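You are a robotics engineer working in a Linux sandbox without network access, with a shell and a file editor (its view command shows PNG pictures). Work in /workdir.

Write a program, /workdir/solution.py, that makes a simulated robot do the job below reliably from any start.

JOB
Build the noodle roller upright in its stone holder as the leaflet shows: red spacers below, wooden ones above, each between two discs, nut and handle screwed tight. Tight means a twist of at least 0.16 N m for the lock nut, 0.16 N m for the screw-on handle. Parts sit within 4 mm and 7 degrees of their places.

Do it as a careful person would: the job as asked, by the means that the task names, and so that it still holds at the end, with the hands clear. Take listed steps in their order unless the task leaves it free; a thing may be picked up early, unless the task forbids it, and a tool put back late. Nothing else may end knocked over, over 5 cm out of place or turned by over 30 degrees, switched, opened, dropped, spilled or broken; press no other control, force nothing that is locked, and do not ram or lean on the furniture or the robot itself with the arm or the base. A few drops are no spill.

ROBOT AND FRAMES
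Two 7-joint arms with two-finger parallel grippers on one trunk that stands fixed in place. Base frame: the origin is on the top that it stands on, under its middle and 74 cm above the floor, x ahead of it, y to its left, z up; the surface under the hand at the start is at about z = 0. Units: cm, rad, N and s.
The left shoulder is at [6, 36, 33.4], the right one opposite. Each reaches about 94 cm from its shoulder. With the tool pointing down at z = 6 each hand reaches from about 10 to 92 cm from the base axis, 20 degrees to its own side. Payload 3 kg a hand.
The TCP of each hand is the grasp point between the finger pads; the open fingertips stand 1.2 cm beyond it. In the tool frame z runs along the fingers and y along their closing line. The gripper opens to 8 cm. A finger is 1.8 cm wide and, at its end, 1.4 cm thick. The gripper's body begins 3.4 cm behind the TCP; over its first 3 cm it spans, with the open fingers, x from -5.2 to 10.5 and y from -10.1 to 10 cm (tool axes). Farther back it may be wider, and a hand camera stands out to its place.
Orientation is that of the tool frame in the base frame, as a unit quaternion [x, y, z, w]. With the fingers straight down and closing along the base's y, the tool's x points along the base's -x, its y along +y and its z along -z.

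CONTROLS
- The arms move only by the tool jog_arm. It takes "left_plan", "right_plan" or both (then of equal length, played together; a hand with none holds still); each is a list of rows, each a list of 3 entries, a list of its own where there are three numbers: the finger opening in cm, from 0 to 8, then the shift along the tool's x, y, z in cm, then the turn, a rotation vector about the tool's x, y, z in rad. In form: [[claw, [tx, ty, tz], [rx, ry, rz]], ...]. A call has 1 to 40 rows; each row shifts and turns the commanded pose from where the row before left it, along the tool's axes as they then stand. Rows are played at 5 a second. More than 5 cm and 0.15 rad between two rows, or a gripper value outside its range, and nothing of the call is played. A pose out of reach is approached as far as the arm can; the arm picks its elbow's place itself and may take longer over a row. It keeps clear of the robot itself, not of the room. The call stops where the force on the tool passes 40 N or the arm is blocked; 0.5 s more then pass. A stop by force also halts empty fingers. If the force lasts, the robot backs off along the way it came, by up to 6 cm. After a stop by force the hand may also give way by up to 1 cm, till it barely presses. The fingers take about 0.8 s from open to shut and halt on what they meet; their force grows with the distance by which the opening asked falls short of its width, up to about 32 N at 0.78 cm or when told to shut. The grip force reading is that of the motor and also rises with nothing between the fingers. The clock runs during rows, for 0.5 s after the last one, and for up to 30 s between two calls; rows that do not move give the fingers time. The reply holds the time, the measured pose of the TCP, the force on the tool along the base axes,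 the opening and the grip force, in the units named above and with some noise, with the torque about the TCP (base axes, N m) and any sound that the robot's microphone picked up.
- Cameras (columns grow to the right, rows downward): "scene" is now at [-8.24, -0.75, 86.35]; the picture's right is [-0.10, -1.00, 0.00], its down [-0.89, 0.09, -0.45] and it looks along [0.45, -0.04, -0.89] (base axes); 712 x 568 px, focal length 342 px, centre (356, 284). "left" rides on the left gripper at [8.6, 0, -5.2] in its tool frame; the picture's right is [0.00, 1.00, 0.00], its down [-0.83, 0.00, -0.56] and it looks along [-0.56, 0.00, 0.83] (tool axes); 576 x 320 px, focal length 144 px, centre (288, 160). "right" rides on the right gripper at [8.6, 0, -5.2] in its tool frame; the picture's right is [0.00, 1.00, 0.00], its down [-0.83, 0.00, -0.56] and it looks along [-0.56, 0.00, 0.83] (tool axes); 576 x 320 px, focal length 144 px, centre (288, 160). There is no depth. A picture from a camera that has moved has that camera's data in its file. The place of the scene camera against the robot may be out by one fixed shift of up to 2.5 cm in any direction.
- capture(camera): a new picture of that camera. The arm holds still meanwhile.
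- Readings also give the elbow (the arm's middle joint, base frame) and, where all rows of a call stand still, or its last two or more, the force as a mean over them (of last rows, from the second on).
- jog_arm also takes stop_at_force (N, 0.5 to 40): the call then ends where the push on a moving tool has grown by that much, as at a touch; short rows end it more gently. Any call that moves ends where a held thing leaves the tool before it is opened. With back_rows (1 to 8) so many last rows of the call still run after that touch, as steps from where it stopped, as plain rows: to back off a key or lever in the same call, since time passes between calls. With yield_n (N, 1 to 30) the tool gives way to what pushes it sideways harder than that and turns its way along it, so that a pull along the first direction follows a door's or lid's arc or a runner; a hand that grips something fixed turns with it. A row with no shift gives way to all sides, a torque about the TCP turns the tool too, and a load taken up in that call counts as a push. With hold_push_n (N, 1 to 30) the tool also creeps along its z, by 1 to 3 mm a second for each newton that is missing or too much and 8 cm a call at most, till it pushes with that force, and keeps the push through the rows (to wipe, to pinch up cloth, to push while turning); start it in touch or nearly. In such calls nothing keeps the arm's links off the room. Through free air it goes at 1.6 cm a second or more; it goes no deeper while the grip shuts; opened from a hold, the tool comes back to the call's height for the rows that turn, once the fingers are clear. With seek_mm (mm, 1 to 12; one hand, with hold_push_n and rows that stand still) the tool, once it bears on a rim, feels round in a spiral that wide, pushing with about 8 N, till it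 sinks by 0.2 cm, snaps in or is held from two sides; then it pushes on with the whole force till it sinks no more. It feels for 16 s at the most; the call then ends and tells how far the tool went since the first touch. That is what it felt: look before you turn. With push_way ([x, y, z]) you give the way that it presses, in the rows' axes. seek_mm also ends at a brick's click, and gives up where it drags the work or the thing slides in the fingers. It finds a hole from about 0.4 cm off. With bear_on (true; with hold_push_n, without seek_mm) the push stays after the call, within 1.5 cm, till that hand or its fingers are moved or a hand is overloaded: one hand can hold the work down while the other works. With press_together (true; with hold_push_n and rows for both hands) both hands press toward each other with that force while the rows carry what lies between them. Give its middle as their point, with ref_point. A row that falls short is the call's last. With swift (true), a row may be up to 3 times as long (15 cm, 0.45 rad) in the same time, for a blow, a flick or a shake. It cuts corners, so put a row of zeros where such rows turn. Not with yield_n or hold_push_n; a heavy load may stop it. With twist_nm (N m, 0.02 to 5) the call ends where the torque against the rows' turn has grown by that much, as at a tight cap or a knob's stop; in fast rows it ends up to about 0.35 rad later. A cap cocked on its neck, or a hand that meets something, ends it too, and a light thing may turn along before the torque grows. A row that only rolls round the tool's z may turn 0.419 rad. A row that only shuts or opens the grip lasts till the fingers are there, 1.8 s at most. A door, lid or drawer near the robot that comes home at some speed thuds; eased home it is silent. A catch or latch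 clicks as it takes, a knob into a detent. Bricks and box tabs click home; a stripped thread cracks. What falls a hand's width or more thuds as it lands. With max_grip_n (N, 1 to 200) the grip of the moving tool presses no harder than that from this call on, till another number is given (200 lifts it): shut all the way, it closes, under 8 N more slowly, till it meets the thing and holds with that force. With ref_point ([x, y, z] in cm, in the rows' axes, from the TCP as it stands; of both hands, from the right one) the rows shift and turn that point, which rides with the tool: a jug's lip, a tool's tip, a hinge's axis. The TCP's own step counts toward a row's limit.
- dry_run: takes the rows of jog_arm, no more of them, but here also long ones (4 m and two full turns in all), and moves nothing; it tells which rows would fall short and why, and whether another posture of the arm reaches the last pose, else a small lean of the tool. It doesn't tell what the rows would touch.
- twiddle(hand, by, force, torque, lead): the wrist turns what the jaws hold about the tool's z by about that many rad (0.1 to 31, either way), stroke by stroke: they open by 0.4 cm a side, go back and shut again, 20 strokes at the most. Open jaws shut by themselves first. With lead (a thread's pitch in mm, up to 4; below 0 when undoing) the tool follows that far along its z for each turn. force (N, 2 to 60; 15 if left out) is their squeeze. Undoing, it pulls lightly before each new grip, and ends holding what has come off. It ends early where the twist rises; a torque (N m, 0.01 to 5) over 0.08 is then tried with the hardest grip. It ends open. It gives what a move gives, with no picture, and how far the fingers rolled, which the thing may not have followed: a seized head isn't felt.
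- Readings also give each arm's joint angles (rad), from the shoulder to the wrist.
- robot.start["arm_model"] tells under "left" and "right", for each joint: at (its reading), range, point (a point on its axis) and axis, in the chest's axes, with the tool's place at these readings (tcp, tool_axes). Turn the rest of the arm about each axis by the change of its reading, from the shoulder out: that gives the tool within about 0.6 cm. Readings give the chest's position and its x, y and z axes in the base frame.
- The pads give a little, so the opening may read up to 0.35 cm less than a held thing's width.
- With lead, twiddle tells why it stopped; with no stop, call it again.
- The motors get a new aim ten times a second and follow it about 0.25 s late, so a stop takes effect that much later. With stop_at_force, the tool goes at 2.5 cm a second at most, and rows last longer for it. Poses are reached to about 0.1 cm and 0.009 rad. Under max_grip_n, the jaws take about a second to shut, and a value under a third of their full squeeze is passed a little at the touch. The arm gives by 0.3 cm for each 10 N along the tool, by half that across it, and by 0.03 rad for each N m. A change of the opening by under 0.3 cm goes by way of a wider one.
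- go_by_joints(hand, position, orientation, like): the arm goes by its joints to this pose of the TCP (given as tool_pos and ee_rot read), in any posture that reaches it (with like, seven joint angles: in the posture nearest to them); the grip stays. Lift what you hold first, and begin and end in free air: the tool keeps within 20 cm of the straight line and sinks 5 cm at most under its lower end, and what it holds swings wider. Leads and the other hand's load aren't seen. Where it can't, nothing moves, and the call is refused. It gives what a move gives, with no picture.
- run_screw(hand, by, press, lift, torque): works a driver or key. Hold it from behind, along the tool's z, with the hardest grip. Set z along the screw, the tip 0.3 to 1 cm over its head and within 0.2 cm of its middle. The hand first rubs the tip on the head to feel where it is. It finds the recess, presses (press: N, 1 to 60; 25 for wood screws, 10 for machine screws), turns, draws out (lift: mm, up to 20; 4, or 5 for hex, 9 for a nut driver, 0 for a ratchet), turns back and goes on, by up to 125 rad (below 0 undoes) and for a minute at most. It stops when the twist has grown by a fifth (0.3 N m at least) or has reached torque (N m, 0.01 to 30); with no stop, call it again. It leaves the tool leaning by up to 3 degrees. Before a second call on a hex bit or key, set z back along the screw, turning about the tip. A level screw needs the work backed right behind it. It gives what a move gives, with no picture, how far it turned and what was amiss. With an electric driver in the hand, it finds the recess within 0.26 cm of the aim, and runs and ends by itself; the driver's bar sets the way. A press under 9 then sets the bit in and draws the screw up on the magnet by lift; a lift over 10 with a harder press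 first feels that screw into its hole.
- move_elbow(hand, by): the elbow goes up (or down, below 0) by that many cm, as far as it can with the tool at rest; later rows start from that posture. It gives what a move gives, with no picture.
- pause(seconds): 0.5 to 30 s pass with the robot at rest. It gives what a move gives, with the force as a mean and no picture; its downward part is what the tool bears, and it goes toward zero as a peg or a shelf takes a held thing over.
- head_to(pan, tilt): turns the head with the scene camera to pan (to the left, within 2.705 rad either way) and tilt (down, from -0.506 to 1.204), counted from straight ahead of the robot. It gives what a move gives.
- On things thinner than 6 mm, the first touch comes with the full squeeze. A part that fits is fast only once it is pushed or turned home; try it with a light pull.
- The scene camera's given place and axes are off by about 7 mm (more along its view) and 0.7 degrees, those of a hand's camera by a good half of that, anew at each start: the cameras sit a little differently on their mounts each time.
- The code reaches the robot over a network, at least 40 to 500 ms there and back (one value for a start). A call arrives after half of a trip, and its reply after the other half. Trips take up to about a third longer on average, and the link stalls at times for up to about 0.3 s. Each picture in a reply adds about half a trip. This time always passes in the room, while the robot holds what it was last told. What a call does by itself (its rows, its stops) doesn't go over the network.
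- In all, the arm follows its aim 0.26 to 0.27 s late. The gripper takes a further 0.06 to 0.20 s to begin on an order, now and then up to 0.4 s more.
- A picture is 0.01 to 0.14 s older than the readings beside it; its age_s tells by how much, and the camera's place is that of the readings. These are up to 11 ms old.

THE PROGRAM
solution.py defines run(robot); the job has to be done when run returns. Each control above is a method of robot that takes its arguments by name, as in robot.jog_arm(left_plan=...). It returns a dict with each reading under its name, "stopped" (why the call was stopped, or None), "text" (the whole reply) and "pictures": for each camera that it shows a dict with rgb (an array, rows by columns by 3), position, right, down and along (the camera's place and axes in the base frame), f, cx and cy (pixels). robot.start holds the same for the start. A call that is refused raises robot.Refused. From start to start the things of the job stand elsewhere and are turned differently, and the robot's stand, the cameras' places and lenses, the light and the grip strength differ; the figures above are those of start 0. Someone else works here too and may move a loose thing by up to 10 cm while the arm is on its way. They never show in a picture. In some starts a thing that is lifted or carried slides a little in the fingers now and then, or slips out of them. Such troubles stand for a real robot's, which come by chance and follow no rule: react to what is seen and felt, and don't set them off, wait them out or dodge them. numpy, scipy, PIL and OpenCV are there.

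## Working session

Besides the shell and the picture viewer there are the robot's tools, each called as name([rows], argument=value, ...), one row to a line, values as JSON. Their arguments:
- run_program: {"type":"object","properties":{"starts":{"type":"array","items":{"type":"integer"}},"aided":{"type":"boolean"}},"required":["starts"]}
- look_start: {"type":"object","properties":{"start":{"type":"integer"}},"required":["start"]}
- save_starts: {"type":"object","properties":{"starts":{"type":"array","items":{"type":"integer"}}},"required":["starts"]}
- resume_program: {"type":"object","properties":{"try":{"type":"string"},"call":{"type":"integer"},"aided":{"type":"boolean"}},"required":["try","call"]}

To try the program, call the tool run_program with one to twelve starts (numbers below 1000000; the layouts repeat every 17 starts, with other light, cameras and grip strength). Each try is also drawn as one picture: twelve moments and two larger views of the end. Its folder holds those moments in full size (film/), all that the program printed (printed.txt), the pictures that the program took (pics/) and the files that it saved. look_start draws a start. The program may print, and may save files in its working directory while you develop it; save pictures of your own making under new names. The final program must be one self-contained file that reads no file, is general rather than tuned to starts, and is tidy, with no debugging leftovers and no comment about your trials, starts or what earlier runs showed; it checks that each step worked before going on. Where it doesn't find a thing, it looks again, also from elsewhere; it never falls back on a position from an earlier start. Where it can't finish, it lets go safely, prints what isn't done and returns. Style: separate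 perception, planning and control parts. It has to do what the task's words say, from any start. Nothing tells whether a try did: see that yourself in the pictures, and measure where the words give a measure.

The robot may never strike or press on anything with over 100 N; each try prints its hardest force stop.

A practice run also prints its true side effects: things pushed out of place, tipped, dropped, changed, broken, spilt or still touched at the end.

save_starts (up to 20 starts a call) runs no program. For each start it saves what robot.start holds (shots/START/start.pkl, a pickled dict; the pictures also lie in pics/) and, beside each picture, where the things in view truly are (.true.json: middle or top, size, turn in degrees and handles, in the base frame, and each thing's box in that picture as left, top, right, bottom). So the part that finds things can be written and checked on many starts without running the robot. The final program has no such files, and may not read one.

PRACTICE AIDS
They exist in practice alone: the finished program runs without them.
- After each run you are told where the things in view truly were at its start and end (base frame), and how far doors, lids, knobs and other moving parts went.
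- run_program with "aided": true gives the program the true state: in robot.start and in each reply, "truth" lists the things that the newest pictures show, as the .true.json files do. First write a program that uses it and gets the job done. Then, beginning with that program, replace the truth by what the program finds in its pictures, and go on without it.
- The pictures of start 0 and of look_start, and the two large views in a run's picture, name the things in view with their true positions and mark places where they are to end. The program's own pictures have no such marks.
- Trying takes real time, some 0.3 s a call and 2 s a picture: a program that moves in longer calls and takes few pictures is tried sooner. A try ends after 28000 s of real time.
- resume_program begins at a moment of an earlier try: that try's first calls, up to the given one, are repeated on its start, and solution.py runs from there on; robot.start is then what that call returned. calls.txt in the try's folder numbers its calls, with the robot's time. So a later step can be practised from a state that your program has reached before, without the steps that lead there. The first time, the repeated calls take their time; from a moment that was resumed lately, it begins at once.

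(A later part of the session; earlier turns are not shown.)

```bash
cd /workdir; cat src/c_plan.py
```

```text
# ======================================================================================
# Planning
# ======================================================================================

# Balls that enclose the links, as (link, x, y, z, radius) from the shoulder with all joints at 0.
LINK_BALLS = np.array(
    [(0, -3, 0, -27, 10.0), (0, 0, 0, -20, 7.0), (1, 0, 0, -12, 6.3), (1, 0, 0, -5, 6.3)]
    + [(1, 0, y, 0, 6.3) for y in (-6.5, 0, 6.5)]
    + [(2, 0, 0, z, 6.3) for z in (8, 15)] + [(3, 1, 0, 22, 6.3)]
    + [(3, 8.25, y, 31.6, 6.3) for y in (-5, 0, 5)]
    + [(4, 3, 0, 38, 6.3), (4, 0, 0, 43, 6.2), (5, 0, 0, 49, 6.0)]
    + [(5, 0, s * y, z, r) for y, z, r in ((3, 55, 5), (7, 62, 4), (7, 70, 5.3)) for s in (-1, 1)]
    + [(6, 0, 0, 70, 5.4), (6, -8.8, 0, 66, 5.0), (6, -8.8, 0, 71, 5.0)]
    + [(7, -8.8, 0, 76, 4.9), (7, -8.8, 6, 77, 3.2)], float)
# Balls that enclose the gripper's body, its box and its camera, as (x, y, z, radius) in tool axes.
BODY_BALLS = np.array(
    [(0, y, -5.4, 2.25) for y in np.linspace(-8.2, 8.2, 9)]
    + [(0, y, -8.8, 2.9) for y in np.linspace(-7.6, 7.6, 5)]
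    + [(-3.5, 0, -6.0, 2.7), (-3.5, 0, -7.5, 2.7), (9.6, 0, -6.6, 2.8), (5.5, 0, -8.4, 1.8)], float)
# The same for one finger, with y counted from its pad.
FINGER_BALLS = np.array([(-0.35, 0.7, 0.5, 0.72), (0.35, 0.7, 0.5, 0.72), (-0.35, 0.75, -0.4, 0.75),
                         (0.35, 0.75, -0.4, 0.75), (0, 1.45, -1.4, 1.1), (0, 1.8, -2.6, 1.2)])
# The room's fixed walls as wedges: the window ahead and the tall panel behind the left shoulder.
WALLS = [(np.array([-EX]), np.array([-73.0])), (np.array([EX, -EY]), np.array([-9.0, -53.0]))]
FOOT_BERTH = 2.8            # the robot stops a hand this far from an arm's foot
FINGERTIP = 1.2             # beyond the TCP
NO_LOAD = np.zeros((0, 4))


def hand_balls(opening, load=NO_LOAD):
    """Balls of the gripper at this opening and of what it holds, in tool axes."""
    finger = FINGER_BALLS + (0, opening / 2, 0, 0)
    return np.vstack([BODY_BALLS, finger, finger * (1, -1, 1, 1), load])


class Kinematics:
    """One arm as a chain of turning joints; every method works on many postures at once."""

    def __init__(self, start, side):
        model = start["arm_model"][side]
        chest, axes = np.array(start["chest position"]), np.array(start["chest axes"]).T
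        self.low, self.high = np.array(model["range"]).T
        self._set_chain(np.array(model["point"]) @ axes.T + chest, unit(np.array(model["axis"]) @ axes.T),
                        axes @ model["tcp"] + chest, axes @ np.array(model["tool_axes"]).T)
        tcp, tool_axes, points, joint_axes, _ = self.forward(-np.array([model["at"]]))
        self._set_chain(points[0], joint_axes[0], tcp[0], tool_axes[0])
        self.shoulder = self.points[0]

    def _set_chain(self, points, axes, tcp, tool_axes):
        self.points, self.axes, self.tcp = points, axes, tcp
        self.tool_axes = Rotation.from_matrix(tool_axes).as_matrix()
        self.cross = np.array([np.cross(np.eye(3), axis) for axis in axes])

    def forward(self, q):
        """TCP, tool axes, joint points, joint axes and each link's motion."""
        R, t = np.tile(np.eye(3), (len(q), 1, 1)), np.zeros((len(q), 3))
        points, axes, links = [], [], [(R, t)]
        for angle, point, axis, K in zip(q.T[:, :, None, None], self.points, self.axes, self.cross):
            points.append(R @ point + t)
            axes.append(R @ axis)
            R = R @ (np.eye(3) + np.sin(angle) * K + (1 - np.cos(angle)) * (K @ K))
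            t = points[-1] - R @ point
            links.append((R, t))
        return R @ self.tcp + t, R @ self.tool_axes, np.stack(points, 1), np.stack(axes, 1), links

    def pose(self, q):
        p, R = self.forward(np.array([q]))[:2]
        return Pose(p[0], R[0])

    def solve(self, p, R, q, steps=36):
        """Postures near the seeds `q` that reach the poses, eased away from the joints' ends."""
        q = np.array(q, float)
        for step in range(steps):
            tcp, tool_axes, points, axes, _ = self.forward(q)
            error = np.hstack([(p - tcp) / 30, turn_vector(R @ tool_axes.transpose(0, 2, 1))])
            Jt = np.concatenate([np.cross(axes, tcp[:, None] - points) / 30, axes], 2)
            J = Jt.transpose(0, 2, 1)
            ease = np.maximum(self.low + 0.45 - q, 0) - np.maximum(q - self.high + 0.45, 0)
            ease = ease[..., None] * (0.6 if step < steps - 6 else 0.0)
            move = (ease + Jt @ np.linalg.solve(J @ Jt + 4e-4 * np.eye(6), error[..., None] - J @ ease))[..., 0]
            move *= np.minimum(1, 0.5 / np.abs(move).max(1, keepdims=True).clip(1e-9))
            q = np.clip(q + move, self.low + 0.02, self.high - 0.02)
        return q, np.linalg.norm(error, axis=1) < 1.5e-3

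    def slack(self, q):
        return np.minimum(q - self.low, self.high - q).min(-1)

    def balls(self, q, hand):
        """Centres (postures, balls, 3) and radii of the links' balls followed by the hand's."""
        tcp, tool_axes, _, _, links = self.forward(q)
        centres = [links[int(link)][0] @ (self.shoulder + (x, y, z)) + links[int(link)][1]
                   for link, x, y, z, _ in LINK_BALLS]
        of_hand = hand[:, :3] @ tool_axes.transpose(0, 2, 1) + tcp[:, None]
        return np.concatenate([np.stack(centres, 1), of_hand], 1), np.r_[LINK_BALLS[:, 4], hand[:, 3]]


def ball_gap(centres, radii, other_centres, other_radii):
    """Smallest gap between two sets of balls, for each posture."""
    squared = ((centres ** 2).sum(-1)[..., None] + (other_centres ** 2).sum(-1)[..., None, :]
               - 2 * centres @ np.swapaxes(other_centres, -1, -2))
    return (np.sqrt(squared.clip(0)) - radii[:, None] - other_radii).min((-1, -2))


@dataclass
class Room:
    """What a hand must keep off: rods (end, end, radius), drums (centre, radius, top) and wedges."""
    rods: list = field(default_factory=list)
    drums: list = field(default_factory=list)
    wedges: list = field(default_factory=list)

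    def distance(self, points):
        """Distance to the nearest thing, the table left out."""
        gap = rod_distance(points, self.rods)
        for measures in self.drums:
            gap = np.minimum(gap, drum_distance(points, *measures))
        for normals, offsets in self.wedges + WALLS:
            gap = np.minimum(gap, (points @ normals.T - offsets).max(-1))
        return gap

    def hand_gap(self, poses, hand):
        """Clearance of the hand alone in each pose; only the fingertips may come near the table."""
        centres = np.array([pose.to_base(hand[:, :3]) for pose in poses])
        above = (centres[..., 2] - hand[:, 3])[:, :len(BODY_BALLS)]
        gap = np.minimum(self.distance(centres), trunk_distance(centres, FOOT_BERTH)) - hand[:, 3]
        return np.minimum(gap.min(1), above.min(1))


def room_of(layout, skip=None, roller=True):
    """The room as the layout has it, if wished without the roller in its holder or for fingers that take
    the part `skip`. While nothing is known, all below the leaflet's ridge is kept off."""
    if layout.holder is None:
        return Room(wedges=[(np.array([UP, -EX]), np.array([LEAFLET_HEIGHT + 1, -35.0]))])
    room = Room(drums=[(layout.holder.centre, HOLDER.radius, HOLDER.length)] * roller, wedges=[layout.leaflet])
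    for thing in layout.others(skip) + layout.pegs:
        if thing.upright:
            top = thing.ring(thing.kind.length / 2, thing.kind.radius)[:, 2].max()
            room.drums.append((thing.centre, thing.kind.radius, top))
        else:
            room.rods += thing.rods()
    if skip and (skip.kind is not DISC or skip.centre[2] < BOARD_HEIGHT + 0.15):
        room.wedges.append(board_wedge(layout.pegs))
    if roller and layout.tip is not None:
        room.drums += [(layout.tip, DISC.radius, min(layout.stack_top(), SEATS[NUT])),
                       (layout.tip, NUT.radius, max(layout.stack_top(), TIP_HEIGHT))]
    return room


@dataclass
class Move:
    """A pose to travel to, the poses that are then reached by jogging, and what speaks against them."""
    entry: Pose
    way: list = field(default_factory=list)
    cost: float = 0.0
    thing: Thing = None       # for a grasp, what it takes

    @property
    def goal(self):
        return self.way[-1] if self.way else self.entry


class Planner:
    """Postures and joint paths of one arm that keep clear of the room and of the robot itself."""
    LINK_MARGIN, BATCH = 1.0, 300

    def __init__(self, kinematics, room, hand, other_arm, random):
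        self.kin, self.room, self.hand, self.other_arm, self.random = kinematics, room, hand, other_arm, random

    def gaps(self, q, links_only=False):
        """Clearance of each posture from the room and from the robot."""
        centres, radii = self.kin.balls(q, self.hand)
        link = np.r_[LINK_BALLS[:, 0], np.full(len(self.hand), 8)]
        moving = link >= 2
        padded = (radii + self.LINK_MARGIN * (link < 8))[moving]
        from_room = np.minimum(self.room.distance(centres[:, moving]), centres[:, moving, 2]) - padded
        from_post = (post_distance(centres[:, moving]) - radii[moving]).min(1) + 1.0
        pairs = ((link >= 6, link <= 2, -1.0), (link == 5, link <= 1, -0.5), (link == 8, link == 5, 4.0))
        from_robot = np.min([ball_gap(centres[:, a], radii[a], centres[:, b], radii[b]) + more for a, b, more in pairs]
                            + [ball_gap(centres[:, moving], radii[moving], *self.other_arm), from_post], 0)
        return from_room[:, (link[moving] < 8) | (not links_only)].min(1), from_robot

    def postures(self, poses, near, tries=24):
        """Postures that reach the poses with the elbow up, and for each the number of its pose."""
        seeds = self.random.uniform(self.kin.low, self.kin.high, (len(poses), tries, 7))
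        p = np.repeat([pose.p for pose in poses], tries, 0)
        R = np.repeat([pose.R for pose in poses], tries, 0)
        bearing = np.arctan2(*(p - self.kin.shoulder).T[1::-1]).reshape(-1, tries) * self.kin.axes[0, 2]
        seeds[..., 0] = bearing + self.random.normal(0, 0.6, bearing.shape)
        seeds[..., 1:4] = self.random.normal((0.3, 0, 2.3), (0.4, 0.6, 0.4), bearing.shape + (3,))
        seeds[:, 0] = near
        q, reached = self.kin.solve(p, R, seeds.reshape(-1, 7))
        reached &= self.kin.forward(q)[2][:, 3, 2] > self.kin.shoulder[2] - 2
        return q[reached], np.repeat(np.arange(len(poses)), tries)[reached]

    def ranked(self, moves, now, wrist=None):
        """(move, posture at its entry), the best of each batch first; `wrist` is a wished angle of the last joint."""
        moves = sorted(moves, key=lambda move: move.cost + self.random.uniform(0, 1.5))
        for first in range(0, min(len(moves), 4 * self.BATCH), self.BATCH):
            yield from self._ranked(moves[first:first + self.BATCH], now, wrist)[:8]

    def _ranked(self, moves, now, wrist):
        q, k = self.postures([move.entry for move in moves], now, int(np.clip(1500 / len(moves), 8, 40)))
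        if not len(q):
            return []
        from_room, from_robot = self.gaps(q)
        ends, reached, links, slack = q, np.ones(len(q), bool), from_room, self.kin.slack(q)
        for stage in range(len(moves[0].way)):
            goals, before = [moves[i].way[stage] for i in k], ends
            ends, there = self.kin.solve(np.array([goal.p for goal in goals]), np.array([goal.R for goal in goals]), ends, 12)
            reached &= there & (np.abs(ends - before).max(1) < 0.8)
            links, from_robot = np.minimum((links, from_robot), self.gaps(ends, links_only=True))
            slack = np.minimum(slack, self.kin.slack(ends))
        elbow_in = (1 - self.kin.forward(q)[2][:, 3, 1] / self.kin.shoulder[1]).clip(0)
        merit = (np.minimum(from_room, links + 2).clip(None, 4) / 4 + from_robot.clip(None, 7) / 4
                 + 4 * slack.clip(None, 0.4) - 0.12 * np.linalg.norm(q - now, axis=1) - 1.5 * elbow_in
                 - [moves[i].cost for i in k])
        if wrist is not None:
            merit -= np.abs(q[:, 6] - wrist)
        usable = reached & (from_room > 0.8) & (links > -0.5) & (from_robot > 1.5) & (slack > 0.06)
        order = [i for i in np.argsort(-merit) if usable[i]]
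        fresh = [i for n, i in enumerate(order[:80])
                 if not any(k[j] == k[i] and np.abs(q[j] - q[i]).max() < 0.6 for j in order[:n])]
        return [(moves[k[i]], q[i]) for i in fresh]

    def _line(self, a, b):
        return np.linspace(a, b, int(np.abs(b - a).max() / 0.045) + 2)

    def _spare(self, q, ends, berth):
        """Clearance beyond what a path needs: `berth` in the open, less near its two ends."""
        from_room, from_robot = self.gaps(q)
        away = np.linalg.norm(self.kin.forward(q)[0][:, None] - ends[0], axis=-1)
        need = np.minimum(berth, (ends[1] - 0.3 + 0.3 * (away - 3).clip(0)).min(1))
        return np.minimum(from_room - need, from_robot - min(2.5, ends[2].min() - 0.4))

    def _free(self, a, b, ends, berth):
        line = self._line(a, b)
        return all(self._spare(part, ends, berth).min() >= 0 for part in (line[2::5], line) if len(part))

    def _vias(self, a, b, ends, berth, count=110):
        """Clear postures scattered round the way from a to b, the shortest detours first."""
        share = self.random.choice([0.0, 0.25, 0.5, 0.75, 1.0], count)[:, None]
        seeds = a + share * (b - a) + self.random.normal(0, 0.12, (count, 7))
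        p, R = self.kin.forward(seeds)[:2]
        lifted, _ = self.kin.solve(p + self.random.normal((0, 0, 10), (6, 6, 8), (count, 3)), R, seeds, 8)
        scattered = np.clip(seeds + self.random.normal(0, 0.4, (count, 7)), self.kin.low + 0.1, self.kin.high - 0.1)
        vias = np.vstack([lifted, scattered])
        vias = vias[(self._spare(vias, ends, berth) > 0.5) & (self.kin.slack(vias) > 0.08)]
        by_joints = np.linalg.norm(vias[:, None] - (a, b), axis=-1).sum(1)
        by_hand = np.linalg.norm(self.kin.forward(vias)[0][:, None] - ends[0], axis=-1).sum(1)
        return vias[np.argsort(by_joints + 0.05 * by_hand)]

    def path(self, a, b, berth):
        """Postures after `a`, ending with `b`, joined by clear straight lines; None if none is found."""
        ends = (self.kin.forward(np.array([a, b]))[0], *self.gaps(np.array([a, b])))
        if self._free(a, b, ends, berth):
            return self._hops(a, b)
        from_a, to_b = [], []
        for via in self._vias(a, b, ends, berth)[:70]:
            first, second = self._free(a, via, ends, berth), self._free(via, b, ends, berth)
            if first and second:
                return self._hops(a, via) + self._hops(via, b)
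            pairs = [(via, other) for other in to_b[:4] if first] + [(other, via) for other in from_a[:4] if second]
            for one, two in pairs:
                if self._free(one, two, ends, berth):
                    return self._hops(a, one) + self._hops(one, two) + self._hops(two, b)
            from_a += [via] * first
            to_b += [via] * second
        return None

    def _hops(self, a, b):
        """Cuts a joint line into pieces whose TCP stays as near to straight as go_by_joints asks."""
        tcp = self.kin.forward(self._line(a, b))[0]
        chord = tcp[-1] - tcp[0]
        along = np.clip((tcp - tcp[0]) @ chord / max(chord @ chord, 1e-6), 0, 1)
        bow = np.linalg.norm(tcp - tcp[0] - along[:, None] * chord, axis=1).max()
        if bow < 15 and tcp[:, 2].min() > min(tcp[0, 2], tcp[-1, 2]) - 3.5:
            return [b]
        return self._hops(a, (a + b) / 2) + self._hops((a + b) / 2, b)


YAWS = np.arange(24) * np.pi / 12
LEANS = np.arange(-4, 5) * 0.16
HOVER = 7.0
LOOK_HEIGHT = 3.0                         # of a held part's foot over the tip
DIP, LET_GO, WAY_OUT = 0.21, 0.6, 5.5     # of a hand that sets a part down on the stack
CAMERA, GAZE = np.array([8.6, 0, -5.2]), unit([-0.47, 0, 0.88])     # in tool axes
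BALANCED = (-1.5, -2.6, 0.0, 1.0)         # places along the spindle at which it does not swing in the fingers
ANYWHERE = (4.0, 6.5, 9.0, 0.0, -3.6)
OPENINGS = {DISC: 6.8, SPINDLE: 3.5}
RESTS = {"left": ((42, 36, 33), -1.92), "right": ((42, -46, 33), 1.75)}


def opening_for(kind):
    return OPENINGS.get(kind, 4.8)


def load_of(held):
    """Balls round a held thing, in tool axes."""
    if held.kind is DISC:
        return np.array([(*point, 0.6) for point in (held.centre, *held.ring(0, 2.0, 10))])
    return np.array([(*point, radius) for start, end, radius in held.rods()
                     for point in np.linspace(start, end, int(np.linalg.norm(end - start) / 1.5) + 2)])


def rest_moves(side):
    """Poses out of the other arm's way from which the camera overlooks the table."""
    place, yaw = RESTS[side]
    poses = [(Pose(place + rise * UP, pointing_down(yaw + swing)), 4 * abs(swing) + 0.1 * rise)
             for swing in (0, -0.3, 0.3) for rise in (0, 5, 12)]
    return [Move(pose, cost=cost) for pose, cost in poses]


def view_moves(target, yaw, distance, room, lean=0.0):
    """Poses from which the camera sees a point from about that far, looking toward about `yaw`."""
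    moves = []
    for swing in (0, -0.4, 0.4):
        R = pointing_down(yaw + swing, lean)
        for farther in (0, 4, 10, 22):
            for shift in (0 * EX, -5 * EX, 5 * EX, 6 * EY, -6 * EY):
                pose = Pose(target + shift - R @ (CAMERA + (distance + farther) * GAZE), R)
                moves.append(Move(pose, cost=abs(swing) + 0.1 * farther + 0.12 * np.linalg.norm(shift)))
    gaps = room.hand_gap([move.goal for move in moves], hand_balls(8.0))
    return [move for move, gap in zip(moves, gaps) if gap > 4.5]


def grasp_pose(thing, yaw, lean, offset=0.0, aside=0.0):
    """The pose that grips a thing at `offset` along it, `aside` from the pads' middle. The fingertips
    stay just clear of the table, except at a disc, which is so thin that they have to go right down."""
    R, leaning = pointing_down(yaw, lean), 0.5 * abs(np.sin(lean))
    point = thing.centre + offset * thing.axis + aside * heading(yaw) + (leaning if thing.upright else 0.2) * UP
    lowest = FINGERTIP + leaning + (-0.3 if thing.kind is DISC else 0.2)
    return Pose(np.r_[point[:2], max(point[2], lowest)], R)


def yaw_along(thing):
    """The yaw at which the camera looks along a thing toward its foot."""
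    return np.arctan2(-thing.axis[1], -thing.axis[0])


def grips_along(thing, offsets):
    return [(grasp_pose(thing, yaw_along(thing), lean, offset), 3 * abs(lean) + 0.2 * rank)
            for rank, offset in enumerate(offsets) for lean in LEANS[2:-2]]


def lifting_grips(thing):
    """The poses from above in which a loose thing can be carried to its place, each with its cost.
    A hand that takes a lying part leans toward its upper end, so that it still points down when the part stands."""
    yaw, offset = yaw_along(thing), {DISC: 0.2, HANDLE: 2.0}.get(thing.kind, 0.0)
    if thing.kind is SPINDLE:
        return grips_along(thing, BALANCED)
    if not thing.upright:
        yaws = [yaw] if thing.kind is HANDLE else [yaw, yaw + np.pi]
        return [(grasp_pose(thing, angle, lean, offset), 3 * abs(lean - 0.4)) for angle in yaws for lean in LEANS[5:]]
    if thing.level:
        return [(grasp_pose(thing, angle, lean, offset), 5 * abs(lean)) for angle in YAWS for lean in LEANS]
    return [(grasp_pose(thing, yaw + flip + swing, lean, offset, aside), 8 * abs(swing) + 5 * abs(lean) + abs(aside))
            for flip in (0, np.pi) for swing in (0, -0.15, 0.15, -0.3, 0.3)     # the pads meet its level diameter
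            for lean in LEANS for aside in (0, -0.55, 0.55)]


def rough_grips(thing):
    """The poses in which a lying thing is held just well enough to be moved aside, each with its cost."""
    if thing.kind in (SPINDLE, HANDLE):
        return grips_along(thing, ANYWHERE if thing.kind is SPINDLE else (0.0, 2.5, -2.0))
    return [(grasp_pose(thing, yaw, lean, aside=aside), 2 * abs(lean) + abs(aside))
            for yaw in YAWS for lean in LEANS[::2] for aside in (0, -0.6, 0.6)]


def seat_gap(layout, spindle, pose):
    """How far a hand that takes the spindle in this pose will be from the holder when it is in."""
    floor = np.r_[layout.holder.centre[:2], BORE_FLOOR]
    seated = upright_moves(spindle.carried(pose.inverse()), floor, 0.0, 0.0)[0].goal
    return Room(drums=[(floor, HOLDER.radius, HOLDER.length)]).hand_gap([seated], hand_balls(1.0))[0]


def grasp_moves(layout, things, grips=lifting_grips):
    """Ways to take one of some loose things."""
    moves, whole_room = [], room_of(layout)
    for thing in things:
        room, hand = room_of(layout, thing), hand_balls(opening_for(thing.kind))
        poses, costs = zip(*grips(thing))
        gaps = np.min([room.hand_gap([pose.moved(rise * UP) for pose in poses], hand) for rise in (0, 2, 4)], 0)
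        if grips is lifting_grips and thing.kind is SPINDLE:
            gaps = np.minimum(gaps, [seat_gap(layout, thing, pose) for pose in poses])
        if grips is lifting_grips and not thing.upright:
            gaps -= 0.6                 # it could be moved aside instead
        for rise, least, extra in ((HOVER, 3.0, 0.0), (2 * HOVER, 1.5, 0.6), (HOVER, 0.5, 2.0)):
            aloft = whole_room.hand_gap([pose.moved(rise * UP) for pose in poses], hand)
            moves += [Move(pose.moved(rise * UP), [pose], cost + extra + 3 * max(1.2 - gap, 0), thing)
                      for pose, cost, gap, above in zip(poses, costs, gaps, aloft) if gap > -0.1 and above > least]
    return moves


def pulling_moves(layout, spindle):
    """Ways to draw the lying spindle over the table to where there is room to lift it."""
    room, balls, shares, places = room_of(layout, spindle), load_of(spindle), np.linspace(0, 1, 7), []
    for shift in (length * heading(yaw) for length in (3, 6, 9, 13) for yaw in YAWS[::2]):
        swept, there = balls[:, :3] + shares[:, None, None] * shift, spindle.at(spindle.centre + shift)
        gaps = (np.minimum(room.distance(swept), trunk_distance(swept, 1.0)) - balls[:, 3]).min(1)
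        if gaps.min() > min(gaps[0] - 0.1, 2.0) and swept[-1, :, 0].min() > 8:
            then = replace(layout, loose=layout.others(spindle) + [there])
            costs = sorted(move.cost for move in grasp_moves(then, [there]))
            places += [(np.mean(costs[:4]) + 0.08 * np.linalg.norm(shift), shift)] if costs else []
    grasps, hand = grasp_moves(layout, [spindle], rough_grips), hand_balls(opening_for(SPINDLE))
    return [replace(move, way=[move.goal, move.goal.moved(shift)], cost=move.cost + cost)
            for cost, shift in sorted(places, key=lambda place: place[0])[:6] for move in grasps
            if room.hand_gap([move.goal.moved(share * shift) for share in shares[1:]], hand).min() > 0.5]


def clearing_moves(layout, kind):
    """Ways to get hold of a lying part of this kind in order to move it out of a tight place."""
    lying = [thing for thing in layout.parts(kind) if not thing.upright]
    return pulling_moves(layout, *lying) if lying and kind is SPINDLE else grasp_moves(layout, lying, rough_grips)


def upright_axes(held):
    """Tool axes, all round, with which a held thing stands upright."""
    R = pointing_down(0.0)
    return [turn(yaw * UP) @ turn_onto(R @ held.axis, UP) @ R for yaw in YAWS]


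def upright_moves(held, foot, rise, sink):
    """Poses that hold a thing upright with its foot `rise` above a point, to be lowered to `sink` below it."""
    poses = [Pose(foot - R @ held.foot, R) for R in upright_axes(held)]
    return [Move(pose.moved((rise + more) * UP), [pose.moved(-sink * UP)], 0.3 * more)
            for pose in poses for more in (0, 3)]


def looking_shift(held):
    """The least shift, in tool axes, of a hand over the tip that lets its camera see past the held part."""
    way, balls = np.cross(EY, held.axis), np.vstack([BODY_BALLS[:-2], load_of(held)])

    def hidden(shift):
        marks = [held.foot - shift * way - depth * held.axis for depth in (LOOK_HEIGHT, LOOK_HEIGHT + 3)]
        return (rod_distance(balls[:, :3], [(CAMERA, mark, 1.0) for mark in marks]) < balls[:, 3]).any()

    return min(np.arange(-18, 18.1, 0.5), key=lambda shift: (hidden(shift), abs(shift))) * way


def threading_moves(held, tip, depth):
    """Ways to look at the tip past a held part and then to bring the part down over it by `depth`."""
    aside = looking_shift(held)
    return [Move(move.entry.moved(move.entry.R @ aside), [move.entry, move.goal], move.cost)
            for move in upright_moves(held, tip, LOOK_HEIGHT + 0.2, depth)]


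def free_spots(layout, held):
    """Where a held part's middle can come to rest, as (place, cost): on the emptiest stretch
    of the table, or for a disc rather on a bare peg."""
    height = held.kind.length / 2 if held.upright else held.kind.radius
    spots = np.mgrid[18:48:3.0, -15:36:3.0, 0:1].reshape(3, -1).T
    spots = spots[rod_distance(spots, [rod for peg in layout.pegs for rod in peg.rods()]) > 10]
    spots = spots[np.argsort(-np.minimum(room_of(layout).distance(spots), trunk_distance(spots, 4.0)))[:20]]
    rods = [rod for thing in layout.loose for rod in thing.rods()]
    pegs = [peg for peg in layout.pegs if held.kind is DISC and rod_distance(peg.centre, rods) > DISC.radius]
    return [(np.r_[peg.centre[:2], PEG_HEIGHT], 0.0) for peg in pegs] + [(spot + height * UP, 6.0) for spot in spots]


def setting_moves(layout, held, taken_at):
    """Ways to put a held part down, as it stood or lay, on a free spot near where it was taken."""
    axes = upright_axes(held) if held.upright else [turn(yaw * UP) @ taken_at.R for yaw in YAWS]
    poses = [(Pose(spot - R @ held.centre, R), cost) for spot, cost in free_spots(layout, held) for R in axes[::2]]
    moves = [Move(pose.moved(HOVER * UP), [pose], cost + 0.03 * pose.apart(taken_at)) for pose, cost in poses]
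    return clear_moves(moves, room_of(layout), hand_balls(opening_for(held.kind)), 0.0)


def offering_moves(held):
    """Poses in which the left hand holds out a part, its axis level, to the right hand."""
    moves = []
    for bearing in -np.pi / 2 + np.array([0, -0.3, 0.3]):
        R = pointing_sideways(bearing, 0.0) @ turn(np.pi / 4 * UP)
        R = turn_onto(R @ held.axis, -R[:, 2]) @ R
        moves += [Move(Pose((x, 0, 46) - R @ held.centre, R), cost=abs(bearing + np.pi / 2)) for x in (38, 46)]
    return moves


def accepting_moves(part, giver):
    """Poses from which a hand goes straight on to take a part by its far end, across the giver's fingers."""
    across = unit(np.cross(giver.R[:, 1], part.axis))
    axes = [np.array([np.cross(side * across, part.axis), side * across, part.axis]).T for side in (1, -1)]
    return [Move(Pose(part.centre - 1.5 * HOVER * part.axis, R)) for R in axes]


def squared(held, lying):
    """A part, in tool axes, as the closing pads set it; of a lying one, the end toward the camera is to be the top."""
    axis = unit(held.axis * (1, 0, 1))
    return Thing(held.kind, held.centre * (1, 0, 1), -axis if lying and axis[0] < 0 else axis)


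def pinch_of(held):
    """The middle of the stretch along which the pads press on a held part, in tool axes."""
    line = held.centre + np.linspace(-0.5, 0.5, 11)[:, None] * held.kind.length * held.axis
    on_pads = line[np.abs(line[:, 2] - 0.15) < FINGERTIP - 0.15]
    return on_pads.mean(0) if len(on_pads) else held.centre


def swing_poses(pose, centre, stages):
    """Poses that swing a hand round the part it holds on the spindle until it lies nearly level."""
    angle = np.pi / 2 - DIP - np.arctan2(pose.R[2, 0], -pose.R[2, 2])
    return [pose.turned(share * angle * pose.R[:, 1], centre) for share in np.linspace(0, 1, stages + 1)[1:]]


def lowering_moves(layout, held, moves):
    """Adds to the moves that put a part over the tip the swing, the way down to its seat and the way out."""
    longer = []
    for move in moves:
        centre = move.goal.to_base(held.centre)
        swing = swing_poses(move.goal, centre, 5)
        drop = centre[2] - layout.stack_top() - held.kind.length / 2 - LET_GO
        down = [swing[-1].moved(-share * drop * UP) for share in (0.33, 0.67, 1.0)]
        out = down[-1].moved(-WAY_OUT * unit(down[-1].R[:, 2] * (1, 1, 0)) + 0.5 * WAY_OUT * UP)
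        longer.append(Move(move.entry, move.way + swing + down + [out], move.cost))
    around, hand = room_of(layout, roller=False), hand_balls(opening_for(held.kind))
    gaps = [around.hand_gap(move.way[-5:], hand).min() for move in longer]
    return [Move(move.entry, move.way, move.cost + max(3 - gap, 0)) for move, gap in zip(longer, gaps) if gap > 0.3]


def clear_moves(moves, room, hand, least):
    """The moves at whose goals the hand keeps off the room, the tight ones made dearer."""
    gaps = room.hand_gap([move.goal for move in moves], hand)
    return [Move(move.entry, move.way, move.cost + max(least + 2.5 - gap, 0))
            for move, gap in zip(moves, gaps) if gap > least]


def steadying_moves(layout):
    """Ways to take the standing spindle's grip between the holder and the first disc."""
    moves = []
    for bearing in np.radians(np.arange(-10, 141, 10)):
        R = pointing_sideways(bearing, np.radians(15))
        pose = Pose(np.r_[layout.tip[:2], 7.1] - 0.85 * R[:, 2], R)
        moves += [Move(pose.moved(-back * heading(bearing)), [pose], 0.8 * abs(bearing - 1.5) + 0.1 * back) for back in (6, 9)]
    return clear_moves(moves, room_of(layout, roller=False), hand_balls(5.0), -0.5)
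```

```bash
cd /workdir; cat src/d_act.py; cat src/z_dev.py
```

```text
# ======================================================================================
# Control
# ======================================================================================

STILL, MOST_ROWS = [0.0, 0.0, 0.0], 40
LIGHT_GRIP, FULL_GRIP = 8.0, 200.0
CREEP = 1.2                 # the last stretch of a move that feels for a touch
SHUT = 0.45                 # fingers closer than this hold nothing


class Setback(Exception):
    """A step has gone wrong and may be tried again."""


class Rig:
    """The robot, its latest readings and its two arms."""

    def __init__(self, robot):
        self.robot, self.readings = robot, robot.start
        self.left, self.right = self.arms = [Arm(self, side) for side in SIDES]

    def call(self, control, **arguments):
        self.readings = getattr(self.robot, control)(**arguments)
        return self.readings["stopped"]

    def look(self, camera, mount):
        shot = self.robot.capture(camera=camera)["pictures"][camera]
        balls = [arm.balls(hand_balls(arm.width)) for arm in self.arms]
        return Picture(shot, mount, [np.concatenate(part) for part in zip(*balls)])


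class Arm:
    """One arm. `aim` is the pose last commanded; `held` is the thing in its fingers, in tool axes."""

    def __init__(self, rig, side):
        self.rig, self.side, self.kin = rig, side, Kinematics(rig.robot.start, side)
        self.aim, self.claw, self.held, self.mount = self.pose, 8.0, None, np.zeros(6)
        self.random = np.random.default_rng(0)

    def read(self, name):
        return np.array(self.rig.readings[f"{self.side}_{name}"], float)

    @property
    def pose(self):
        return Pose(self.read("tool_pos"), Rotation.from_quat(self.read("ee_rot")).as_matrix())

    @property
    def joints(self):
        return self.read("joint angles")

    @property
    def width(self):
        return float(self.read("grip_width"))

    @property
    def other(self):
        return self.rig.right if self is self.rig.left else self.rig.left

    def hand(self):
        return hand_balls(self.width, load_of(self.held) if self.held else NO_LOAD)

    def balls(self, hand):
        centres, radii = self.kin.balls(self.joints[None], hand)
        return centres[0], radii

    def look(self):
        return self.rig.look(self.side, self.mount)

    def jog(self, rows, **options):
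        """Plays rows; tells whether the call was stopped or fell short."""
        stopped = self.rig.call("jog_arm", **{f"{self.side}_plan": rows}, **options)
        for _, shift, spin in rows:
            self.aim = Pose(self.aim.to_base(shift), self.aim.R @ turn(spin))
        return self.cut_short(stopped)

    def cut_short(self, stopped):
        """Takes stock after a move; tells whether it ended before its aim."""
        short = bool(stopped) or self.pose.apart(self.aim) > 0.9
        if short:
            self.aim = self.pose
        if self.held and self.width < SHUT:
            kind, self.held = self.held.kind, None
            raise Setback(f"the {kind.name} has slipped from the fingers")
        return short

    def check_width(self, kind):
        if abs(self.width - 2 * kind.radius + 0.12) > 0.3 + 0.12 * kind.radius:
            raise Setback(f"the fingers do not hold the {kind.name} by its width")

    def rows_through(self, poses, step, rate):
        """Rows from the aim through the poses, none longer than `step` (one for all poses, or one for each)
        or turning more than `rate`."""
        rows = []
        for start, goal, longest in zip([self.aim, *poses], poses, np.broadcast_to(step, len(poses))):
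            shift, spin = goal.p - start.p, turn_vector(start.R.T @ goal.R)
            count = int(max(1, np.ceil(np.linalg.norm(shift) / longest), np.ceil(np.linalg.norm(spin) / rate)))
            rows += [[self.claw, (shift @ start.R @ turn(spin * k / count) / count).tolist(), (spin / count).tolist()]
                     for k in range(count)]
        return rows

    def follow(self, poses, step=3.0, rate=0.14, **options):
        """Jogs through the poses; tells whether it was stopped."""
        rows = self.rows_through(poses, step, rate) + [[self.claw, STILL, STILL]]
        return any(self.jog(rows[k:k + MOST_ROWS], **options) for k in range(0, len(rows), MOST_ROWS))

    def can_follow(self, poses):
        reply = self.rig.robot.dry_run(**{f"{self.side}_plan": self.rows_through(poses, 50.0, 1.0)})
        return "fall short" not in reply["text"]

    def line(self, goal, step=3.0, **options):
        return self.follow([goal], step, **options)

    def shift(self, vector, step=3.0, **options):
        return self.line(self.aim.moved(vector), step, **options)

    def feel(self, vector, force=5.0):
        """Goes slowly, creeping at the end, and stops at a touch; tells whether there was one."""
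        shares = (1 - CREEP / max(np.linalg.norm(vector), CREEP), 1)
        return self.follow([self.aim.moved(share * vector) for share in shares], (0.45, 0.2), stop_at_force=force)

    def settle(self, point, target, tolerance=0.06):
        """Nudges the tool until a point of it, in tool axes, is at the target."""
        for _ in range(3):
            error = target - self.pose.to_base(point)
            if np.linalg.norm(error) < tolerance:
                return
            if self.shift(error):
                raise Setback("the hand was stopped")

    def grip(self, opening, rows=2, force=FULL_GRIP):
        self.claw = opening
        self.jog([[opening, STILL, STILL]] * rows, max_grip_n=force)

    def release(self, opening):
        self.held = None
        self.grip(opening, 3)

    def roll(self, angle, advance=0.0, rate=0.3, still=0, **options):
        """Turns about the tool's z while going along it; tells whether the call was cut short."""
        count = int(np.ceil(abs(angle) / rate))
        rows = [[self.claw, [0.0, 0.0, advance / count], [0.0, 0.0, angle / count]]] * count
        return self.jog(rows + [[self.claw, STILL, STILL]] * still, **options)

    def hop(self, posture, pose):
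        """Goes along a planned joint line; tells whether it got there. Close to things, where
        go_by_joints refuses, it goes in halves and jogs along the short pieces."""
        try:
            stopped = self.rig.call("go_by_joints", hand=self.side, position=pose.p.tolist(), like=posture.tolist(),
                                    orientation=Rotation.from_matrix(pose.R).as_quat().tolist())
        except self.rig.robot.Refused:
            line = np.linspace(self.joints, posture, 5)
            if np.abs(posture - line[0]).max() > 0.8:
                return self.hop(line[2], self.kin.pose(line[2])) and self.hop(posture, pose)
            return not self.follow([self.kin.pose(q) for q in line[1:-1]] + [pose])
        self.aim = pose
        if self.cut_short(stopped):
            raise Setback(f"the {self.side} arm was stopped on its way")
        return True

    def travel(self, moves, room, wrist=None):
        """Goes to the entry of the best move that can be reached, and returns that move; else None."""
        planner = Planner(self.kin, room, self.hand(), self.other.balls(self.other.hand()), self.random)
        for move, posture in planner.ranked(moves, self.joints, wrist):
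            if self.pose.apart(move.entry) > 0.3 or np.abs(posture - self.joints).max() > 0.5:
                path = planner.path(self.joints, posture, 5.0) or planner.path(self.joints, posture, 2.5)
                if not path or not all(self.hop(q, move.entry if q is path[-1] else self.kin.pose(q)) for q in path):
                    continue
            if not move.way or self.can_follow(move.way):
                return move
        return None

    def reach(self, moves, room, purpose, wrist=None):
        move = self.travel(moves, room, wrist)
        if move is None:
            raise Setback(f"the {self.side} arm finds no way to {purpose}")
        return move




# ---------------- development only ----------------
import pickle, time, traceback, builtins, os
np.set_printoptions(suppress=True,linewidth=220,precision=2)
LOG=open('log.txt','w'); DEV=dict(n=0,t=0,truth=[],looks=[],job=None)
def log(*a): builtins.print(f"[{DEV['n']} {DEV['t']}]",*a,file=LOG,flush=True)
def print(*a): log('PRINT',*a); builtins.print(f"[{DEV['n']} {DEV['t']}]",*[str(x)[:900 if 'Trace' in str(x) or 'File' in str(x) else 130] for x in a])
NAMES={DISC:'fluted disc',RED:'short spacer',WOOD:'long spacer',NUT:'lock nut',HANDLE:'screw-on handle',HOLDER:'stone holder',SPINDLE:'roller spindle'}
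def tru(t):
    c=[x for x in DEV['truth'] if x['name']==NAMES.get(t.kind)]
    if not c: return ''
    x=min(c,key=lambda x:np.linalg.norm(np.array(x['centre'])-t.centre)); return f"true{x['centre']} tilt {x['tilt']} err{t.centre-x['centre']}"
def ts(t): return 'None' if t is None else f"{t.kind.name} {t.centre} {'' if abs(t.axis[2]-1)<1e-6 else t.axis}"
REAL={}
class Proxy:
    def __init__(s,r): s.r=r; s.start={**(pickle.load(open(RESUME,'rb'))['start'] if RESUME else {}),**r.start}; s.Refused=r.Refused
    def __getattr__(s,name):
        def f(**kw):
            DEV['n']+=1
            t0=time.time()
            try: r=getattr(s.r,name)(**kw)
            except s.Refused as e:
                REAL['refused']=REAL.get('refused',np.zeros(2))+(1,time.time()-t0)
                log('REFUSED',name,kw.get('hand'),np.array(kw.get('position',0)),str(e)[:150]); raise
            DEV['t']=r.get('t',DEV['t']); REAL[name]=REAL.get(name,np.zeros(2))+(1,time.time()-t0)
            if name=='dry_run':
                log('DRY',r['text'][:300].replace('\n',' | ')); return r
            if name=='capture':
                DEV['truth']=r.get('truth',[]); return r
            side=kw.get('hand') or ('left' if 'left_plan' in kw else 'right')
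            extra=[l[:170] for l in r['text'].split('\n') if not l.startswith(('t:','stops so','left_','right_','chest','head','left joints','right joints'))]
            log(' ',side[0],name[:3],len(kw.get(side+'_plan',[])) or '',{k:v for k,v in kw.items() if k in('stop_at_force','twist_nm')} or '',r[side+'_tool_pos'],'F',r[side+'_wrist_force'],'T',r[side+'_wrist_torque'],'w',r[side+'_grip_width'],'q',np.array(r[side+'_joint angles']),'g',r[side+'_grasp_force'],extra or '')
            return r
        return f
def wrap(owner,name,after):
    g=owner[name] if isinstance(owner,dict) else getattr(owner,name)
    def f(*a,**k):
        t=time.process_time(); r=g(*a,**k); after(r,time.process_time()-t,*a,**k); return r
    owner.__setitem__(name,f) if isinstance(owner,dict) else setattr(owner,name,f)
G=globals()
def _look(r,dt,arm):
    r.n=DEV['n']; DEV['looks'].append(dict(n=DEV['n'],side=arm.side,mount=arm.mount.copy(),pose=(arm.pose.p,arm.pose.R),balls=[np.concatenate(p) for p in zip(*[a.balls(hand_balls(a.width)) for a in arm.rig.arms])],truth=DEV['truth'],held=arm.held and (arm.held.kind.name,arm.held.centre.copy(),arm.held.axis.copy()),tip=DEV['job'].layout.tip))
    log('LOOK',arm.side)
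wrap(Arm,'look',_look)
def _survey(r,dt,L,overview,pics):
    high,low=pics[:2],pics[2:]
    log(f'SURVEY {r} {dt:.1f}s pics {len(high)}+{len(low)} missing',{k.name:v for k,v in L.missing().items()},ts(L.holder),L.leaflet and L.leaflet[1])
    if low:
        for t in L.loose: log('      ',ts(t),tru(t))
        if L.tip is None: pickle.dump(dict(leaflet=L.leaflet,holder=L.holder.centre,loose=[(t.kind.name,t.centre,t.axis) for t in L.loose]),open('layout.pkl','wb'))
wrap(Layout,'survey',_survey)
wrap(G,'calibrate',lambda r,dt,*a: log(f'CALIB {dt:.1f}s',[(a.mount[:3],np.degrees(a.mount[3:])) for a in DEV['job'].rig.arms]))
wrap(G,'find_near',lambda r,dt,t,*a: log('NEAR',ts(r),'moved',r and r.centre-t.centre,tru(r or t)))
def _tip(r,dt,L,P,d):
    tip=L.tip
    c=[x for x in DEV['truth'] if x['name']=='roller spindle']
    log('TIP',r,'moved',None if r is None else r-tip,c and (c[0]['centre'],c[0]['tilt'],c[0]['yaw']))
wrap(G,'find_tip',_tip)
wrap(G,'find_held',lambda r,dt,h,pose,P: log('HELD',ts(h),'->',r and r.centre-h.centre,tru(h.carried(pose))))
wrap(Layout,'shows_on_top',lambda r,dt,L,P,k: log('ONTOP',k.name,r))
wrap(Layout,'disturbed',lambda r,dt,L,P: r and log('DISTURBED'))
wrap(Arm,'travel',lambda r,dt,arm,moves,*a,**k: log(f'TRAVEL {arm.side} {dt:.1f}s of {len(moves)} cost',r and round(r.cost,2),'q',arm.joints))
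wrap(Job,'sight_spindle',lambda r,dt,J,arm: log('SPINDLE in hand',ts(arm.held),tru(arm.held.carried(arm.pose)),ts(J.layout.holder),tru(J.layout.holder)))
KINDS={k.name:k for k in (DISC,RED,WOOD,NUT,HANDLE,SPINDLE,HOLDER)}
def plain(t): return t and (t.kind.name,t.centre,t.axis)
def unplain(t): return t and Thing(KINDS[t[0]],np.array(t[1]),np.array(t[2]))
def save(s,name):
    L=s.layout
    pickle.dump(dict(step=name,start={k:v for k,v in s.rig.robot.start.items() if k in('arm_model','chest position','chest axes')},leaflet=L.leaflet,holder=plain(L.holder),loose=[plain(t) for t in L.loose],tip=L.tip,mounted=[k.name for k in L.mounted],pegs=[t.centre for t in L.pegs],
        mounts=[a.mount for a in s.rig.arms],claws=[a.claw for a in s.rig.arms],steadying=bool(s.steadying)),open(f"state{DEV['n']}.pkl",'wb'))
_init=Job.__init__
def init(s,robot):
    _init(s,robot); DEV['job']=s; DEV['skip']=None
    if RESUME:
        S=pickle.load(open(RESUME,'rb')); L=s.layout; DEV['skip']=S['step']; DEV['n']=int(RESUME.split('state')[1][:-4])
        L.leaflet,L.holder,L.loose,L.tip,L.mounted=S['leaflet'],unplain(S['holder']),[unplain(t) for t in S['loose']],S['tip'],[KINDS[k] for k in S['mounted']]
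        for a,m,c in zip(s.rig.arms,S['mounts'],S['claws']): a.mount[:]=m; a.claw=c
        s.steadying=S['steadying']; L.pegs=[Thing(PEG,c) for c in S.get('pegs',[])]
Job.__init__=init
_attempt=Job.attempt
def attempt(s,name,step):
    if DEV['skip'] not in(None,name): return True
    DEV['skip']=None; save(s,name)
    log('STEP',name); r=_attempt(s,name,step); pickle.dump(DEV['looks'],open('looks.pkl','wb'))
    if STOP_AFTER and STOP_AFTER in name: save(s,[n for n,_ in s.steps()][[n for n,_ in s.steps()].index(name)+1]); raise KeyboardInterrupt
    return r
Job.attempt=attempt
FAULTS={0:{(DISC,2):'lift',(RED,2):'tilt',(NUT,1):'flip'},7:{(DISC,3):'table',(WOOD,1):'tilt',(HANDLE,1):'tilt'},12:{(SPINDLE,1):'lift',(RED,1):'lift',(NUT,1):'lift'},
 15:{(DISC,1):'tip',(WOOD,2):'lift',(HANDLE,1):'lift'},16:{(RED,1):'tip',(DISC,6):'table',(NUT,1):'table'},2:{(WOOD,3):'tilt',(DISC,7):'lift',(NUT,1):'flip'},
 3:{(RED,3):'tilt',(DISC,5):'lift',(HANDLE,1):'tilt'},13:{(DISC,4):'lift',(WOOD,1):'table',(NUT,1):'tip'}}
if os.path.exists('/workdir/tmp/faults.py'): exec(open('/workdir/tmp/faults.py').read())
COUNT=Counter()
def which(robot):
    d=[np.linalg.norm(np.array(pickle.load(open(f'/workdir/shots/{s}/start.pkl','rb'))['right_tool_pos'])-robot.start['right_tool_pos']) for s in range(17)]
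    return int(np.argmin(d)) if min(d)<.3 else None
def let_fall(arm):
    log('FAULT drop',arm.pose.p); held,arm.held=arm.held,None; arm.grip(arm.width+1.2,3); arm.shift(2*UP); arm.held=held; arm.grip(0.0)
    raise Setback('test drop')
_lift=Job.lift
def lift(s,arm,move):
    _lift(s,arm,move); kind=arm.held.kind; COUNT[kind]+=1
    mode=DEV['mode']=FAULTS.get(DEV['start'],{}).get((kind,COUNT[kind]))
    if mode=='lift': arm.shift(-3*UP+.9*arm.aim.R[:,0]); let_fall(arm)
    if mode in('table','tilt'):
        mv=setting_moves(s.layout,arm.held,Pose(np.array([30,10 if arm.side=='left' else -10,0]),s.taken_at.R))
        if mode=='tilt':
            mv=[Move(m.entry,[m.entry.turned(1.0*m.entry.R[:,1],m.entry.p).moved(-3.5*UP)],m.cost) for m in mv]; mv=clear_moves(mv,s.room,arm.hand(),.3)
        m=arm.reach(mv,s.room,'test')
        if mode=='tilt': arm.line(m.goal)
        let_fall(arm)
    if mode=='air':
        log('FAULT air'); way=unit((s.layout.holder.centre-arm.aim.p)*(1,1,0))*.5+UP*.9; rows=arm.rows_through([arm.aim.moved(7*way)],1.2,.1)
        for r in rows[2:]: r[0]=arm.width+1.2
        held,arm.held=arm.held,None; arm.jog(rows); arm.held=held; arm.grip(0.0); raise Setback('test drop')
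    if mode=='flip': log('FAULT flip'); s.turn_over(); raise Setback('test flip')
    return arm
Job.lift=lift
_fetch=Job.fetch
def fetch(s,kind,arms):
    if FAULTS.get(DEV['start'],{}).get((kind,0))=='aside' and not COUNT['aside',kind] and any(not t.upright for t in s.layout.parts(kind)):
        COUNT['aside',kind]+=1; log('FAULT aside'); found=s.approach(kind,clearing_moves(s.layout,kind),arms); log('aside',bool(found))
        if found: s.move_aside(*found)
    return _fetch(s,kind,arms)
Job.fetch=fetch
_sight=Job.sight_load
def sight_load(s,arm,missed):
    _sight(s,arm,missed)
    if DEV.get('mode')=='tip': DEV['mode']=None; arm.settle(arm.held.foot,s.layout.tip+UP+.25*EY); let_fall(arm)
Job.sight_load=sight_load
_run=run
def run(robot):
    t=time.time(); DEV['start']=None if RESUME else which(robot); log('START',DEV['start'])
    try: _run(Proxy(robot))
    except KeyboardInterrupt: pass
    except Exception: print(traceback.format_exc()[-900:]); pickle.dump(DEV['looks'],open('looks.pkl','wb'))
    log('REAL',round(time.time()-t),'cpu',round(time.process_time()),REAL)
```

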